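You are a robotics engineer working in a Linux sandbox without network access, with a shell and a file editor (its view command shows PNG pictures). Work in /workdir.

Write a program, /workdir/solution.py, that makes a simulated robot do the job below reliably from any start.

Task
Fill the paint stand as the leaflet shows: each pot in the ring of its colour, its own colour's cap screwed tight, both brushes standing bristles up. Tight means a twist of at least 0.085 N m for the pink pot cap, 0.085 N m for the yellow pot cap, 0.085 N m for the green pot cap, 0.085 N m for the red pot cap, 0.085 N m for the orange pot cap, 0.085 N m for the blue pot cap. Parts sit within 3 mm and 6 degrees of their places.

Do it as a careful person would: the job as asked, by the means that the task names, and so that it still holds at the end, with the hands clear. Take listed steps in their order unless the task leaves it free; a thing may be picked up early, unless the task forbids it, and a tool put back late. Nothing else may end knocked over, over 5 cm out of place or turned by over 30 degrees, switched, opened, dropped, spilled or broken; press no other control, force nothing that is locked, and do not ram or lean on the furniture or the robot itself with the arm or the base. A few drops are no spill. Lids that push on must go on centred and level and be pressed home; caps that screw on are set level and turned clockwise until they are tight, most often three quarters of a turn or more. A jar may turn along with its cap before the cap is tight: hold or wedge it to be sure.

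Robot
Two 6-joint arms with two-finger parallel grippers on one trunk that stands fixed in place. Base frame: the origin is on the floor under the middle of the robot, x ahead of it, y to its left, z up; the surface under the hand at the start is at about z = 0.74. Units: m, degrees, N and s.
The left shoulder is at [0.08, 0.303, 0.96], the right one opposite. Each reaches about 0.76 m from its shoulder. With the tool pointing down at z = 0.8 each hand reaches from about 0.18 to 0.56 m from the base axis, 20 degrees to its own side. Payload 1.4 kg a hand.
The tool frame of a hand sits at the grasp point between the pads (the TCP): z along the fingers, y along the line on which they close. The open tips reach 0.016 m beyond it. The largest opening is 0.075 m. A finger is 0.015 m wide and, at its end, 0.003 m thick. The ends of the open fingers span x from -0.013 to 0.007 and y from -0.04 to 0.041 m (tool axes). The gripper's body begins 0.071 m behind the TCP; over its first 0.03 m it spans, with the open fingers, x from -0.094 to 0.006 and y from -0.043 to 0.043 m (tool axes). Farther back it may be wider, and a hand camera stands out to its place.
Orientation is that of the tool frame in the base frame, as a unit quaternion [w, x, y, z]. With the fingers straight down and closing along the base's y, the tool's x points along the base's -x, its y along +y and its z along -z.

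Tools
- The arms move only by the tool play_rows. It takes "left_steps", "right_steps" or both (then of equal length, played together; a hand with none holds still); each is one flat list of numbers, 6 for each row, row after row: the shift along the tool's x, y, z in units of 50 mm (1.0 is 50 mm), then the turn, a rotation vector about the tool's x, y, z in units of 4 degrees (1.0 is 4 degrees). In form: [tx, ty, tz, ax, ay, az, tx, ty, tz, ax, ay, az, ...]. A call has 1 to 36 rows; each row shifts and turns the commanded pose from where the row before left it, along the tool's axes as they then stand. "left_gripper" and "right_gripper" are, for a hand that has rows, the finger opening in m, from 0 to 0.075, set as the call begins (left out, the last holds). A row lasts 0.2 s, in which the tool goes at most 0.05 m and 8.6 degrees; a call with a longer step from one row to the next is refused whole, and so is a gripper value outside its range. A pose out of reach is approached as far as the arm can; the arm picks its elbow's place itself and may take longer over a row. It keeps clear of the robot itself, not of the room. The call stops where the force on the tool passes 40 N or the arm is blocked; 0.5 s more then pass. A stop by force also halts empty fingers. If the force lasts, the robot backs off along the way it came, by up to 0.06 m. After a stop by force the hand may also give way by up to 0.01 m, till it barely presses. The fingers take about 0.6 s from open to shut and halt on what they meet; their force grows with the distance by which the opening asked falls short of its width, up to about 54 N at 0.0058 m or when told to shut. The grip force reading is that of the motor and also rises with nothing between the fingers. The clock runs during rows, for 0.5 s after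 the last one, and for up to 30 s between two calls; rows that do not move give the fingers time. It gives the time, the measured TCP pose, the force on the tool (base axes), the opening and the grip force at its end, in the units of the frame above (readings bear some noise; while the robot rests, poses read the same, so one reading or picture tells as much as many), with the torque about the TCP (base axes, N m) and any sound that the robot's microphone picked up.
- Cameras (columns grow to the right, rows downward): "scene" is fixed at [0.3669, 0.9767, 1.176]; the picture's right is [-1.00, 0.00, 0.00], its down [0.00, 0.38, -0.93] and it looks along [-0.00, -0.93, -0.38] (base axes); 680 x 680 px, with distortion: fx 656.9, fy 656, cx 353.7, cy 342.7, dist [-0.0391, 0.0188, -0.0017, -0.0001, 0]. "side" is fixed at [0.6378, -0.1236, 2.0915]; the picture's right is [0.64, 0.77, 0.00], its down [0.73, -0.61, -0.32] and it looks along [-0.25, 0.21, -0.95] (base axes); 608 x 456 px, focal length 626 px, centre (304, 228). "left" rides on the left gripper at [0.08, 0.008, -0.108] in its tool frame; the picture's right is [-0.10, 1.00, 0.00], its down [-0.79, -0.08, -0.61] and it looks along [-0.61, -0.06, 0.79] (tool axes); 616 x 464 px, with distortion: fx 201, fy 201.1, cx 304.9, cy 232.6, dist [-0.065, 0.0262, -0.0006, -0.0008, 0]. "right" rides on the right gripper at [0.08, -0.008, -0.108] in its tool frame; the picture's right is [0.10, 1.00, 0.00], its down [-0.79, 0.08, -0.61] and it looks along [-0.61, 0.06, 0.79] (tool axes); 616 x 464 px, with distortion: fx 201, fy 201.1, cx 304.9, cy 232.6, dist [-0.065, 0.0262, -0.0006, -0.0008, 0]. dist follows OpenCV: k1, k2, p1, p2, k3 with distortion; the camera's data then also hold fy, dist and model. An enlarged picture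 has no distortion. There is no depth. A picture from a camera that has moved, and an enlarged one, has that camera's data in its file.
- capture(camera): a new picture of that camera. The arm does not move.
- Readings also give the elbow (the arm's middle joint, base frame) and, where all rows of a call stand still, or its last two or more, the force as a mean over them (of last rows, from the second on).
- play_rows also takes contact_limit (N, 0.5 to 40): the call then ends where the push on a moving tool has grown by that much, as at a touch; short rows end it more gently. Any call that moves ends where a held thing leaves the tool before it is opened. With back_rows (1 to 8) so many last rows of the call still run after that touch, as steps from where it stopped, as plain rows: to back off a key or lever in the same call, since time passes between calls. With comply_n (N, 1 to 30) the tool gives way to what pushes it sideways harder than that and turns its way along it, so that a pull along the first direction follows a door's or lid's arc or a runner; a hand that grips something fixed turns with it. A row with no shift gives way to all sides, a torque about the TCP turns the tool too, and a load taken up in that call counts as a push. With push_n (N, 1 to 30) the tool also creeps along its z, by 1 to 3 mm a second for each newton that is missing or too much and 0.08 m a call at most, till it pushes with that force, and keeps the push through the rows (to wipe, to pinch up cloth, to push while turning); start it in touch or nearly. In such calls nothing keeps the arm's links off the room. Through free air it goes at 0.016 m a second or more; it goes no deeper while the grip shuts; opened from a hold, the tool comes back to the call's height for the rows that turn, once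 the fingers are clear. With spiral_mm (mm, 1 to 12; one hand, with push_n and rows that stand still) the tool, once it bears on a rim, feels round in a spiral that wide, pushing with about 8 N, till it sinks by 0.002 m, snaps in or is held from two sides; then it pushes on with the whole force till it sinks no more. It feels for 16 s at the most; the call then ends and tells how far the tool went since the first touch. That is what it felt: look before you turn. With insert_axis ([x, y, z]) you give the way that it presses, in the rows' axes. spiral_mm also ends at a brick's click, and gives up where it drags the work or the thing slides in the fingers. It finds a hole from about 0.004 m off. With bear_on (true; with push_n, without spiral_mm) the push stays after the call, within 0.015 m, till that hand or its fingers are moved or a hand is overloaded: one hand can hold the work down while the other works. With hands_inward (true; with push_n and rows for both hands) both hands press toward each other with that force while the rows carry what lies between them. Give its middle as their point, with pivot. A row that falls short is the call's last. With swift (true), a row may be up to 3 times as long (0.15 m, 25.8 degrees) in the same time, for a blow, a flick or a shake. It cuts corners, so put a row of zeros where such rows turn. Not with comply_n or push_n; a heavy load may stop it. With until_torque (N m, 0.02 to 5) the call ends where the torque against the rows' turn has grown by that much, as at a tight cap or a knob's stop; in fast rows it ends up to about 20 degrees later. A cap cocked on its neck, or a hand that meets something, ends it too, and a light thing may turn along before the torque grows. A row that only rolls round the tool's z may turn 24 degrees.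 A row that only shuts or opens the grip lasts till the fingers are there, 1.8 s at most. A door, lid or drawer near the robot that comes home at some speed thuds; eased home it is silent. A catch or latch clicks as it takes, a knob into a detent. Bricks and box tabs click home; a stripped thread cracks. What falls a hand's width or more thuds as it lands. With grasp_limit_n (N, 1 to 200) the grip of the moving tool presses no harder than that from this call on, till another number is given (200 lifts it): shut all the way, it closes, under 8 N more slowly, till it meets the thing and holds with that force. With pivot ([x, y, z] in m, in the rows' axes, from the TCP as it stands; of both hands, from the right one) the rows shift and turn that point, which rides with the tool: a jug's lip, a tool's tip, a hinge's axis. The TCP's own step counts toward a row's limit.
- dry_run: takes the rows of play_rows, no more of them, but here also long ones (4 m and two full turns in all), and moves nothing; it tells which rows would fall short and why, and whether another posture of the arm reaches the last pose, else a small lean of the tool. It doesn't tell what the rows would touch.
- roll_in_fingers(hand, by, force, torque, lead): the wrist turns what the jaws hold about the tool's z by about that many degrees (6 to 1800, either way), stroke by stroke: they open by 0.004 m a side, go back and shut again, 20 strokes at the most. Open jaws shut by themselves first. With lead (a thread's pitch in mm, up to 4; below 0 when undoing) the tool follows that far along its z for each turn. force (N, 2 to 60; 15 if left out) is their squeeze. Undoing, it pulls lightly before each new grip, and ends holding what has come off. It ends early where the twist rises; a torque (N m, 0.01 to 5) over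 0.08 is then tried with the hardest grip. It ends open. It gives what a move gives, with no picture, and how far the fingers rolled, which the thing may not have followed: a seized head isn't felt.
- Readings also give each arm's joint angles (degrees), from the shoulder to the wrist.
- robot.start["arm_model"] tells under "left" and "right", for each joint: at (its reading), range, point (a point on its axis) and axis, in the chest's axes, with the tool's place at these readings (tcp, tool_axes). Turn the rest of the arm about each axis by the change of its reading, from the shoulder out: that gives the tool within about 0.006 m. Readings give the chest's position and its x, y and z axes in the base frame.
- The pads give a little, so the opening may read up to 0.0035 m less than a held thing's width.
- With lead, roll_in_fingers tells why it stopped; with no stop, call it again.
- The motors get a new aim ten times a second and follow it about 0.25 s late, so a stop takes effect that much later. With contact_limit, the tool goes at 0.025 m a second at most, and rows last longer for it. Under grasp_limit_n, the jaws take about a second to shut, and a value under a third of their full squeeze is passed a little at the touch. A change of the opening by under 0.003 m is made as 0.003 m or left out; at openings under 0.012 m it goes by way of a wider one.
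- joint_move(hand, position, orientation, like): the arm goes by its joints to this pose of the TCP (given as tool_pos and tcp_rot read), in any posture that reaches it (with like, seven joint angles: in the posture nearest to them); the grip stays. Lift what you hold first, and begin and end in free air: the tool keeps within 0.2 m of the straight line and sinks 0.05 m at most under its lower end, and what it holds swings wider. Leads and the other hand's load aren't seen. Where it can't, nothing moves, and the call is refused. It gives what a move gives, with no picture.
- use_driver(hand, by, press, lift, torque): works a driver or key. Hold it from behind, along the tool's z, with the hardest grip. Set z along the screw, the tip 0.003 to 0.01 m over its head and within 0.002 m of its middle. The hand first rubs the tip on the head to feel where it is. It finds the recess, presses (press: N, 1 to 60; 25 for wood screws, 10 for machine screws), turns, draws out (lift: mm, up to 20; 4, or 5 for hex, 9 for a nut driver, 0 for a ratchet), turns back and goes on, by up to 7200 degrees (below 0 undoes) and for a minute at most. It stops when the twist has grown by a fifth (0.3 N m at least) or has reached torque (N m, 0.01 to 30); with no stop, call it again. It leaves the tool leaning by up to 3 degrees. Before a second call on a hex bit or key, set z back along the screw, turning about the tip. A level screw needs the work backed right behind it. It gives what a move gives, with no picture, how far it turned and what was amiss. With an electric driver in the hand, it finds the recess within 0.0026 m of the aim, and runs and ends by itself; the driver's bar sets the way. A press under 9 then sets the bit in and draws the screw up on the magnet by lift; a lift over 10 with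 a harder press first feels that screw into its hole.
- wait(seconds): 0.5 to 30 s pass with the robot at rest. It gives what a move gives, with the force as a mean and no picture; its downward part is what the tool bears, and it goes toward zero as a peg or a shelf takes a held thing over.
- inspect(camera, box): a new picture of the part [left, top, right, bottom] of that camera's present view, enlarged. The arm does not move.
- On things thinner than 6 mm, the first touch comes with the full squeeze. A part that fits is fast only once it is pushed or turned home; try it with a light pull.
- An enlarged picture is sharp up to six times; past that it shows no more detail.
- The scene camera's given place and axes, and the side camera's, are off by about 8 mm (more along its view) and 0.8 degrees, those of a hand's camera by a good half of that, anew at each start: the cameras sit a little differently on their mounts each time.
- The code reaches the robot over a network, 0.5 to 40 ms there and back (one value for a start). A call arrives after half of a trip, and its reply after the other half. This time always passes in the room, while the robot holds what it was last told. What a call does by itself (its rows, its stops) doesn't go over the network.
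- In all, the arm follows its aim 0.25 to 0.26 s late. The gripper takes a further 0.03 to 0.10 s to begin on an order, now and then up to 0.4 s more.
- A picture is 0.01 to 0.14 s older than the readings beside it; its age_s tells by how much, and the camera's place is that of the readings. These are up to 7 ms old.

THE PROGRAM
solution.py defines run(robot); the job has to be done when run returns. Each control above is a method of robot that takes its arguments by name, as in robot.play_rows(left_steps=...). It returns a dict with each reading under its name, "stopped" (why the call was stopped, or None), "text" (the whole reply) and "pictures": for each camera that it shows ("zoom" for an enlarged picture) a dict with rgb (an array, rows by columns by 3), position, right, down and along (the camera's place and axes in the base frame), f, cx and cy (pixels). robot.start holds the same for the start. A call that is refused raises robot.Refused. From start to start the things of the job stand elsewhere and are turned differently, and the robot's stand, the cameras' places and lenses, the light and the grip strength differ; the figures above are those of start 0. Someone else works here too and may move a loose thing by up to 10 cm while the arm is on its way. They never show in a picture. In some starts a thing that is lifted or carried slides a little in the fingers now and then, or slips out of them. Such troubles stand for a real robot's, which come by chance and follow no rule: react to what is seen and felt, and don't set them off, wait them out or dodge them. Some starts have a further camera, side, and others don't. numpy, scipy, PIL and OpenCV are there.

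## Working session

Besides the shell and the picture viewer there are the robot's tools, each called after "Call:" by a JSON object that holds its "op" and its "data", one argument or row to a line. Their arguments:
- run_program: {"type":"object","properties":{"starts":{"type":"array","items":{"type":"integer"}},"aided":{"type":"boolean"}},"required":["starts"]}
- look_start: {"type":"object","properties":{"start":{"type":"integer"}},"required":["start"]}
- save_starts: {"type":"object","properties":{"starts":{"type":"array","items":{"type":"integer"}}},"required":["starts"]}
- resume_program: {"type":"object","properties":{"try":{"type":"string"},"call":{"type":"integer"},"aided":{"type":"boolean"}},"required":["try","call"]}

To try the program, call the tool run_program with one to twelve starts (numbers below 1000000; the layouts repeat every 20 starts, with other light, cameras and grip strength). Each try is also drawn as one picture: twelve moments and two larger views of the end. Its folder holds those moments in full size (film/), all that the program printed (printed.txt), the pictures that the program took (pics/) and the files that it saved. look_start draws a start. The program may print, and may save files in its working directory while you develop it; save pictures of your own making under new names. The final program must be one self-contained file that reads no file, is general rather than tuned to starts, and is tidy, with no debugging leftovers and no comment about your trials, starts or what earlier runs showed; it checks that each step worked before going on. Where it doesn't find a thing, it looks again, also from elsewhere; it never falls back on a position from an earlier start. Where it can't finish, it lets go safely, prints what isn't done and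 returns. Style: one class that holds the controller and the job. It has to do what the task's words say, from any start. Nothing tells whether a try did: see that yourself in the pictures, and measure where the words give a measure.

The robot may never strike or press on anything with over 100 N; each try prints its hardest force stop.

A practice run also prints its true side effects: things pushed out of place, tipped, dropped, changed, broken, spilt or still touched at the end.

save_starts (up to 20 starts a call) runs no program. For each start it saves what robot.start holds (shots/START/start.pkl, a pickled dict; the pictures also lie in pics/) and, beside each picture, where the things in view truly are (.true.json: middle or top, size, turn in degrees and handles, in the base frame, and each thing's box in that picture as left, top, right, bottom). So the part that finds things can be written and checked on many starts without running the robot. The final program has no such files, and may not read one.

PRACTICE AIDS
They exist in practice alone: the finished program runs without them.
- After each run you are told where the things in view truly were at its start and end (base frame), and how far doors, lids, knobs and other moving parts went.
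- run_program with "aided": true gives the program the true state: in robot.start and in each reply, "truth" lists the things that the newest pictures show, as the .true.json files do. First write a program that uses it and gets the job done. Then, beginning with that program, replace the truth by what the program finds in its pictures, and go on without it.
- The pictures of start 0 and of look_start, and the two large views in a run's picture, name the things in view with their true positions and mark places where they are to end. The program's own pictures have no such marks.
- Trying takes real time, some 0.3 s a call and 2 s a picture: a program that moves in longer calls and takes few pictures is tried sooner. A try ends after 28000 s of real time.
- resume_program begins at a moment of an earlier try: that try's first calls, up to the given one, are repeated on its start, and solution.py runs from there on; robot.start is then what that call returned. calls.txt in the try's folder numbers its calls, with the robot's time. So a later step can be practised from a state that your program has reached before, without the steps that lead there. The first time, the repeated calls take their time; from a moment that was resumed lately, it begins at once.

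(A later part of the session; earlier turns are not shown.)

Call:
{"op": "run_program", "data": {
  "starts": [306,307,312,314,315,318,319],
  "aided": true
}}

```text
start 306: the program ran to its end; ended at 1213 s after 743 calls; force stops 0; side effects: none; picture: runs/054_start306/film.png
truly, at the start (base frame, m): paint stand middle [0.47, 0.099, 0.757], turned 12.0 degrees; pink paint pot middle [0.485, 0.436, 0.763], turned -33.0 degrees; yellow paint pot middle [0.326, 0.418, 0.763], turned -133.0 degrees; green paint pot middle [0.416, 0.338, 0.763], turned -58.0 degrees; red paint pot middle [0.496, 0.347, 0.763], turned -8.0 degrees; orange paint pot middle [0.337, 0.328, 0.763], turned -108.0 degrees; blue paint pot middle [0.406, 0.427, 0.763], turned -83.0 degrees; chubby brush middle [0.413, -0.25, 0.762], turned -92.0 degrees; chubby brush middle [0.411, -0.296, 0.762], turned -92.0 degrees; pink pot cap middle [0.35, -0.199, 0.751], turned -132.0 degrees; yellow pot cap middle [0.502, -0.204, 0.751], turned -52.0 degrees; green pot cap middle [0.412, -0.147, 0.751], turned -112.0 degrees; red pot cap middle [0.336, -0.145, 0.751], turned -152.0 degrees; orange pot cap middle [0.426, -0.201, 0.751], turned -92.0 degrees; blue pot cap middle [0.488, -0.149, 0.751], turned -72.0 degrees; pot tray middle [0.411, 0.382, 0.747], turned -83.0 degrees
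truly, at the end (base frame, m): paint stand middle [0.471, 0.099, 0.757], turned 12.0 degrees; pink paint pot middle [0.402, 0.119, 0.779], turned 92.0 degrees; yellow paint pot middle [0.464, 0.132, 0.779], turned -7.0 degrees; green paint pot middle [0.527, 0.145, 0.779], turned 87.0 degrees; red paint pot middle [0.416, 0.052, 0.779], turned 119.0 degrees; orange paint pot middle [0.478, 0.065, 0.779], turned 21.0 degrees; blue paint pot middle [0.54, 0.079, 0.779], turned 37.0 degrees; chubby brush middle [0.344, 0.107, 0.815], turned -31.0 degrees; chubby brush middle [0.583, 0.157, 0.815], turned -19.0 degrees; pink pot cap middle [0.402, 0.119, 0.794], turned 107.0 degrees; yellow pot cap middle [0.464, 0.132, 0.794], turned -141.0 degrees; green pot cap middle [0.527, 0.145, 0.794], turned 132.0 degrees; red pot cap middle [0.416, 0.052, 0.794], turned 78.0 degrees; orange pot cap middle [0.478, 0.065, 0.794], turned -152.0 degrees; blue pot cap middle [0.54, 0.079, 0.794], turned 157.0 degrees; pot tray middle [0.411, 0.382, 0.747], turned -83.0 degrees
DONE 14 []

start 307: the program ran to its end; ended at 1241 s after 758 calls; force stops 0; side effects: none; picture: runs/054_start307/film.png
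truly, at the start (base frame, m): paint stand middle [0.451, -0.024, 0.757], turned -21.0 degrees; pink paint pot middle [0.512, 0.343, 0.763], turned -36.0 degrees; yellow paint pot middle [0.353, 0.331, 0.763], turned -136.0 degrees; green paint pot middle [0.454, 0.236, 0.763], turned -65.0 degrees; red paint pot middle [0.519, 0.254, 0.763], turned -11.0 degrees; orange paint pot middle [0.359, 0.241, 0.763], turned -111.0 degrees; blue paint pot middle [0.45, 0.323, 0.763], turned 121.0 degrees; chubby brush middle [0.438, -0.353, 0.762], turned -88.0 degrees; chubby brush middle [0.44, -0.399, 0.762], turned -88.0 degrees; pink pot cap middle [0.373, -0.306, 0.751], turned -128.0 degrees; yellow pot cap middle [0.525, -0.302, 0.751], turned -48.0 degrees; green pot cap middle [0.431, -0.251, 0.751], turned -108.0 degrees; red pot cap middle [0.355, -0.253, 0.751], turned -148.0 degrees; orange pot cap middle [0.449, -0.304, 0.751], turned -88.0 degrees; blue pot cap middle [0.507, -0.248, 0.751], turned -68.0 degrees; cap tray middle [0.441, -0.318, 0.75], turned -88.0 degrees
truly, at the end (base frame, m): paint stand middle [0.452, -0.025, 0.757], turned -21.0 degrees; pink paint pot middle [0.405, 0.031, 0.779], turned 86.0 degrees; yellow paint pot middle [0.465, 0.007, 0.779], turned -8.0 degrees; green paint pot middle [0.524, -0.015, 0.779], turned 84.0 degrees; red paint pot middle [0.381, -0.034, 0.779], turned 119.0 degrees; orange paint pot middle [0.441, -0.056, 0.779], turned 31.0 degrees; blue paint pot middle [0.501, -0.078, 0.779], turned -136.0 degrees; chubby brush middle [0.351, 0.05, 0.815], turned -36.0 degrees; chubby brush middle [0.579, -0.036, 0.815], turned -61.0 degrees; pink pot cap middle [0.405, 0.031, 0.794], turned 148.0 degrees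; yellow pot cap middle [0.465, 0.007, 0.794], turned -144.0 degrees; green pot cap middle [0.524, -0.015, 0.794], turned 142.0 degrees; red pot cap middle [0.381, -0.034, 0.794], turned 85.0 degrees; orange pot cap middle [0.441, -0.056, 0.794], turned -158.0 degrees; blue pot cap middle [0.501, -0.078, 0.794], turned 160.0 degrees; green plug middle [0.527, -0.527, 0.746], turned -90.0 degrees
DONE 14 [(169, 'blue pot is not seen well')]

start 312: the program ran to its end; ended at 1232 s after 744 calls; force stops 0; side effects: none; picture: runs/054_start312/film.png
truly, at the start (base frame, m): paint stand middle [0.389, 0.067, 0.757], turned 17.0 degrees; pink paint pot middle [0.452, 0.406, 0.763], turned -36.0 degrees; yellow paint pot middle [0.293, 0.395, 0.763], turned -136.0 degrees; green paint pot middle [0.392, 0.307, 0.763], turned -25.0 degrees; red paint pot middle [0.459, 0.317, 0.763], turned -11.0 degrees; orange paint pot middle [0.299, 0.305, 0.763], turned -111.0 degrees; blue paint pot middle [0.358, 0.373, 0.763], turned -100.0 degrees; chubby brush middle [0.373, -0.294, 0.762], turned -97.0 degrees; chubby brush middle [0.367, -0.34, 0.762], turned -97.0 degrees; pink pot cap middle [0.315, -0.237, 0.751], turned -137.0 degrees; yellow pot cap middle [0.466, -0.256, 0.751], turned -57.0 degrees; green pot cap middle [0.382, -0.191, 0.751], turned -117.0 degrees; red pot cap middle [0.306, -0.182, 0.751], turned -157.0 degrees; orange pot cap middle [0.391, -0.247, 0.751], turned -97.0 degrees; blue pot cap middle [0.457, -0.201, 0.751], turned -77.0 degrees; pot tray middle [0.376, 0.356, 0.747], turned -86.0 degrees
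truly, at the end (base frame, m): paint stand middle [0.389, 0.067, 0.757], turned 17.0 degrees; pink paint pot middle [0.319, 0.081, 0.779], turned 78.0 degrees; yellow paint pot middle [0.38, 0.1, 0.779], turned -66.0 degrees; green paint pot middle [0.442, 0.118, 0.779], turned 54.0 degrees; red paint pot middle [0.338, 0.017, 0.779], turned 106.0 degrees; orange paint pot middle [0.4, 0.034, 0.779], turned -36.0 degrees; blue paint pot middle [0.461, 0.053, 0.779], turned 16.0 degrees; chubby brush middle [0.263, 0.064, 0.815], turned -19.0 degrees; chubby brush middle [0.496, 0.135, 0.815], turned 8.0 degrees; pink pot cap middle [0.319, 0.081, 0.794], turned 86.0 degrees; yellow pot cap middle [0.38, 0.1, 0.794], turned -132.0 degrees; green pot cap middle [0.442, 0.118, 0.794], turned 120.0 degrees; red pot cap middle [0.338, 0.017, 0.794], turned 54.0 degrees; orange pot cap middle [0.4, 0.034, 0.794], turned 104.0 degrees; blue pot cap middle [0.461, 0.053, 0.794], turned 157.0 degrees; yellow plug middle [0.477, 0.537, 0.746], turned -90.0 degrees
DONE 14 [(91, 'green pot is not where it was'), (143, 'yellow pot slipped out of fingers')]

start 314: the program ran to its end; ended at 1217 s after 735 calls; force stops 0; side effects: none; picture: runs/054_start314/film.png
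truly, at the start (base frame, m): paint stand middle [0.482, -0.02, 0.757], turned 97.0 degrees; pink paint pot middle [0.437, 0.357, 0.763], turned -25.0 degrees; yellow paint pot middle [0.282, 0.314, 0.763], turned -125.0 degrees; green paint pot middle [0.383, 0.249, 0.763], turned -50.0 degrees; red paint pot middle [0.46, 0.27, 0.763], turned 0.0 degrees; orange paint pot middle [0.306, 0.228, 0.763], turned -100.0 degrees; blue paint pot middle [0.386, 0.308, 0.763], turned 88.0 degrees; chubby brush middle [0.362, -0.356, 0.762], turned -86.0 degrees; chubby brush middle [0.365, -0.402, 0.762], turned -86.0 degrees; pink pot cap middle [0.294, -0.312, 0.751], turned -126.0 degrees; yellow pot cap middle [0.446, -0.301, 0.751], turned -46.0 degrees; green pot cap middle [0.35, -0.254, 0.751], turned -106.0 degrees; red pot cap middle [0.275, -0.259, 0.751], turned -146.0 degrees; orange pot cap middle [0.37, -0.307, 0.751], turned -86.0 degrees; blue pot cap middle [0.426, -0.249, 0.751], turned -66.0 degrees; cap tray middle [0.363, -0.321, 0.75], turned -86.0 degrees
truly, at the end (base frame, m): paint stand middle [0.483, -0.02, 0.757], turned 97.0 degrees; pink paint pot middle [0.458, -0.087, 0.779], turned 98.0 degrees; yellow paint pot middle [0.45, -0.023, 0.779], turned -52.0 degrees; green paint pot middle [0.442, 0.039, 0.779], turned 33.0 degrees; red paint pot middle [0.525, -0.079, 0.779], turned -78.0 degrees; orange paint pot middle [0.517, -0.015, 0.779], turned 73.0 degrees; blue paint pot middle [0.51, 0.048, 0.779], turned -139.0 degrees; chubby brush middle [0.465, -0.145, 0.815], turned -81.0 degrees; chubby brush middle [0.435, 0.097, 0.815], turned -91.0 degrees; pink pot cap middle [0.458, -0.087, 0.794], turned 140.0 degrees; yellow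 pot cap middle [0.45, -0.023, 0.794], turned -146.0 degrees; green pot cap middle [0.442, 0.039, 0.794], turned 151.0 degrees; red pot cap middle [0.525, -0.079, 0.794], turned -172.0 degrees; orange pot cap middle [0.517, -0.015, 0.794], turned -173.0 degrees; blue pot cap middle [0.51, 0.048, 0.794], turned 169.0 degrees; yellow plug middle [0.477, 0.513, 0.746], turned -90.0 degrees
DONE 14 []

start 315: the program ran to its end; ended at 1215 s after 751 calls; force stops 0; side effects: none; picture: runs/054_start315/film.png
truly, at the start (base frame, m): paint stand middle [0.486, 0.083, 0.757], turned -78.0 degrees; pink paint pot middle [0.515, 0.42, 0.763], turned -40.0 degrees; yellow paint pot middle [0.355, 0.42, 0.763], turned -140.0 degrees; green paint pot middle [0.427, 0.364, 0.763], turned -29.0 degrees; red paint pot middle [0.515, 0.33, 0.763], turned -15.0 degrees; orange paint pot middle [0.355, 0.33, 0.763], turned -115.0 degrees; blue paint pot middle [0.435, 0.42, 0.763], turned -90.0 degrees; chubby brush middle [0.425, -0.255, 0.762], turned -92.0 degrees; chubby brush middle [0.424, -0.301, 0.762], turned -92.0 degrees; pink pot cap middle [0.363, -0.204, 0.751], turned -132.0 degrees; yellow pot cap middle [0.515, -0.209, 0.751], turned -52.0 degrees; green pot cap middle [0.425, -0.152, 0.751], turned -112.0 degrees; red pot cap middle [0.349, -0.149, 0.751], turned -152.0 degrees; orange pot cap middle [0.439, -0.206, 0.751], turned -92.0 degrees; blue pot cap middle [0.5, -0.154, 0.751], turned -72.0 degrees; cap tray middle [0.43, -0.22, 0.75], turned -92.0 degrees
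truly, at the end (base frame, m): paint stand middle [0.487, 0.083, 0.757], turned -78.0 degrees; pink paint pot middle [0.508, 0.153, 0.779], turned 103.0 degrees; yellow paint pot middle [0.521, 0.09, 0.779], turned -20.0 degrees; green paint pot middle [0.534, 0.027, 0.779], turned 82.0 degrees; red paint pot middle [0.441, 0.138, 0.779], turned 122.0 degrees; orange paint pot middle [0.454, 0.076, 0.779], turned 14.0 degrees; blue paint pot middle [0.466, 0.014, 0.779], turned 30.0 degrees; chubby brush middle [0.496, 0.209, 0.815], turned -10.0 degrees; chubby brush middle [0.545, -0.03, 0.815], turned -67.0 degrees; pink pot cap middle [0.508, 0.153, 0.794], turned 115.0 degrees; yellow pot cap middle [0.521, 0.09, 0.794], turned 154.0 degrees; green pot cap middle [0.534, 0.027, 0.794], turned 115.0 degrees; red pot cap middle [0.441, 0.138, 0.794], turned 87.0 degrees; orange pot cap middle [0.454, 0.076, 0.794], turned 83.0 degrees; blue pot cap middle [0.466, 0.014, 0.794], turned 156.0 degrees; blue plug middle [0.527, -0.513, 0.746], turned -90.0 degrees
DONE 14 []

start 318: the program ran to its end; ended at 1270 s after 756 calls; force stops 0; side effects: none; picture: runs/054_start318/film.png
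truly, at the start (base frame, m): paint stand middle [0.509, -0.078, 0.757], turned -99.0 degrees; pink paint pot middle [0.561, 0.293, 0.763], turned -27.0 degrees; yellow paint pot middle [0.405, 0.258, 0.763], turned -127.0 degrees; green paint pot middle [0.514, 0.205, 0.763], turned 110.0 degrees; red paint pot middle [0.581, 0.205, 0.763], turned -2.0 degrees; orange paint pot middle [0.425, 0.17, 0.763], turned -102.0 degrees; blue paint pot middle [0.472, 0.278, 0.763], turned -6.0 degrees; chubby brush middle [0.472, -0.404, 0.762], turned -91.0 degrees; chubby brush middle [0.472, -0.45, 0.762], turned -91.0 degrees; pink pot cap middle [0.409, -0.354, 0.751], turned -131.0 degrees; yellow pot cap middle [0.561, -0.356, 0.751], turned -51.0 degrees; green pot cap middle [0.47, -0.301, 0.751], turned -111.0 degrees; red pot cap middle [0.394, -0.3, 0.751], turned -151.0 degrees; orange pot cap middle [0.485, -0.355, 0.751], turned -91.0 degrees; blue pot cap middle [0.546, -0.302, 0.751], turned -71.0 degrees; cap tray middle [0.477, -0.369, 0.75], turned -91.0 degrees
truly, at the end (base frame, m): paint stand middle [0.51, -0.077, 0.757], turned -99.0 degrees; pink paint pot middle [0.554, -0.018, 0.779], turned 105.0 degrees; yellow paint pot middle [0.544, -0.082, 0.779], turned -87.0 degrees; green paint pot middle [0.534, -0.145, 0.779], turned -116.0 degrees; red paint pot middle [0.486, -0.008, 0.779], turned 142.0 degrees; orange paint pot middle [0.477, -0.071, 0.779], turned 46.0 degrees; blue paint pot middle [0.467, -0.134, 0.779], turned 115.0 degrees; chubby brush middle [0.563, 0.039, 0.815], turned -27.0 degrees; chubby brush middle [0.525, -0.203, 0.815], turned -60.0 degrees; pink pot cap middle [0.554, -0.018, 0.794], turned 143.0 degrees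; yellow pot cap middle [0.544, -0.082, 0.794], turned 109.0 degrees; green pot cap middle [0.534, -0.145, 0.794], turned 133.0 degrees; red pot cap middle [0.486, -0.008, 0.794], turned 92.0 degrees; orange pot cap middle [0.477, -0.071, 0.794], turned 153.0 degrees; blue pot cap middle [0.467, -0.134, 0.794], turned 154.0 degrees; cap tray middle [0.477, -0.367, 0.75], turned -91.0 degrees
DONE 14 [(103, 'green pot is not seen well')]

start 319: the program ran to its end; ended at 1149 s after 708 calls; force stops 0; side effects: none; picture: runs/054_start319/film.png
truly, at the start (base frame, m): paint stand middle [0.432, 0.183, 0.757], turned -16.0 degrees; pink paint pot middle [0.515, 0.47, 0.763], turned -40.0 degrees; yellow paint pot middle [0.355, 0.47, 0.763], turned -140.0 degrees; green paint pot middle [0.419, 0.485, 0.763], turned -55.0 degrees; red paint pot middle [0.515, 0.38, 0.763], turned -15.0 degrees; orange paint pot middle [0.355, 0.38, 0.763], turned -115.0 degrees; blue paint pot middle [0.453, 0.431, 0.763], turned -88.0 degrees; chubby brush middle [0.433, -0.197, 0.762], turned -92.0 degrees; chubby brush middle [0.432, -0.243, 0.762], turned -92.0 degrees; pink pot cap middle [0.37, -0.147, 0.751], turned -132.0 degrees; yellow pot cap middle [0.522, -0.151, 0.751], turned -52.0 degrees; green pot cap middle [0.432, -0.094, 0.751], turned -112.0 degrees; red pot cap middle [0.356, -0.092, 0.751], turned -152.0 degrees; orange pot cap middle [0.446, -0.149, 0.751], turned -92.0 degrees; blue pot cap middle [0.508, -0.096, 0.751], turned -72.0 degrees; pot tray middle [0.435, 0.425, 0.747], turned -90.0 degrees
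truly, at the end (base frame, m): paint stand middle [0.433, 0.183, 0.757], turned -16.0 degrees; pink paint pot middle [0.381, 0.233, 0.779], turned 99.0 degrees; yellow paint pot middle [0.443, 0.216, 0.779], turned -27.0 degrees; green paint pot middle [0.505, 0.198, 0.779], turned 70.0 degrees; red paint pot middle [0.363, 0.168, 0.779], turned 116.0 degrees; orange paint pot middle [0.425, 0.15, 0.779], turned 20.0 degrees; blue paint pot middle [0.486, 0.133, 0.779], turned 43.0 degrees; chubby brush middle [0.56, 0.183, 0.815], turned -29.0 degrees; chubby brush middle [0.325, 0.248, 0.815], turned -48.0 degrees; pink pot cap middle [0.381, 0.233, 0.794], turned 119.0 degrees; yellow pot cap middle [0.443, 0.216, 0.794], turned -172.0 degrees; green pot cap middle [0.505, 0.198, 0.794], turned 126.0 degrees; red pot cap middle [0.363, 0.168, 0.794], turned 82.0 degrees; orange pot cap middle [0.425, 0.15, 0.794], turned 139.0 degrees; blue pot cap middle [0.486, 0.133, 0.794], turned 156.0 degrees; pot tray middle [0.435, 0.425, 0.747], turned -90.0 degrees
DONE 14 []
```

```bash
cd /workdir; mkdir -p ck/src_v2 && cp src/* ck/src_v2/; cat tools/sum.py; python3 tools/sum.py 054_start306 054_start318 | cut -c1-170
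```

```text
import sys,re,glob
# sum.py RUN..: per-part condensed statistics
for run in sys.argv[1:]:
    print('==',run); out=''
    for l in open(f'/workdir/runs/{run}/log.txt'):
        t=l.split()
        if not t: continue
        v=lambda k=0:[float(x) for x in re.findall(r'\[([^\]]*)\]',l)[k].replace(',',' ').split()]
        if t[0]=='=====': out+='\n'+t[1][:3]+t[2][0]+':'
        elif t[0]=='ROUTE': out+=f' {t[4][0]}{t[6]}'+'*'*(l.count('(')>0)
        elif t[0]=='INSERT': out+=' I%.0f'%v()[2]
        elif t[0]=='SEATED': out+=' S%.0f'%v()[2]
        elif t[0]=='HOOK': out+=' H%.0f'%v()[2]
        elif t[0]=='ON': out+=f' {t[2][0]}{t[3]}:{t[4]}'; r0=re.search(r'rel (-?\d+)',l)
        elif t[0]=='STROKE': out+=' %.0f'%(v(1)[2]*100)
        elif t[0]=='OFF' and r0: out+=' turn%d'%((int(r0.group(1))-int(re.search(r'rel (-?\d+)',l).group(1)))%360)
        elif t[0]=='Setback:': out+=' <'+' '.join(t[1:]).replace('the ','')+'>'
        elif t[0]=='STOP': out+=' STOP'+t[1]
    print(out.strip().replace('\n',' | '))
== 054_start306
grep: l15 I2 S0 | yelp: l15 I1 S-0 | pinp: l15 I1 S1 | blup: l20 I1 S1 | orap: l15 I2 S0 | redp: l15 I2 S1 | grec: l30 H-6 l15:100 10 10 10 17 19 turn315 | yelc: r15* l15
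== 054_start318
grep: l10* r25 <green pot is not seen well> r25 I2 S-0 | yelp: l35 I3 S-0 | pinp: l30 I3 S-0 | blup: l30 I4 S0 | orap: l25 I2 S-0 | redp: l15 I3 S-1 | grec: r15 H-6 r15:1
```

```bash
cd /workdir && ls && wc -l src/*.py && cat tools/build.sh
```

```text
__pycache__
ck
exp
pics
runs
shots
solution.py
src
start0
tools
v
  283 src/10_geometry.py
  218 src/20_vision.py
  227 src/30_parts.py
  359 src/40_control.py
  194 src/50_plan.py
  371 src/60_job.py
   16 src/90_run.py
 1668 total
#!/bin/sh
# build.sh [exp.py]: dev build; without argument the final build
cd /workdir
if [ -n "$1" ]; then cat src/[0-8]*.py tools/dev.py "$1" > solution.py
else cat src/[0-9]*.py | grep -v '#DBG' | sed 's/, first=0):  #DEV/):/' > solution.py; fi
cat src/[0-8]*.py tools/dev.py > tools/sol.py
python3 -m py_compile solution.py
```

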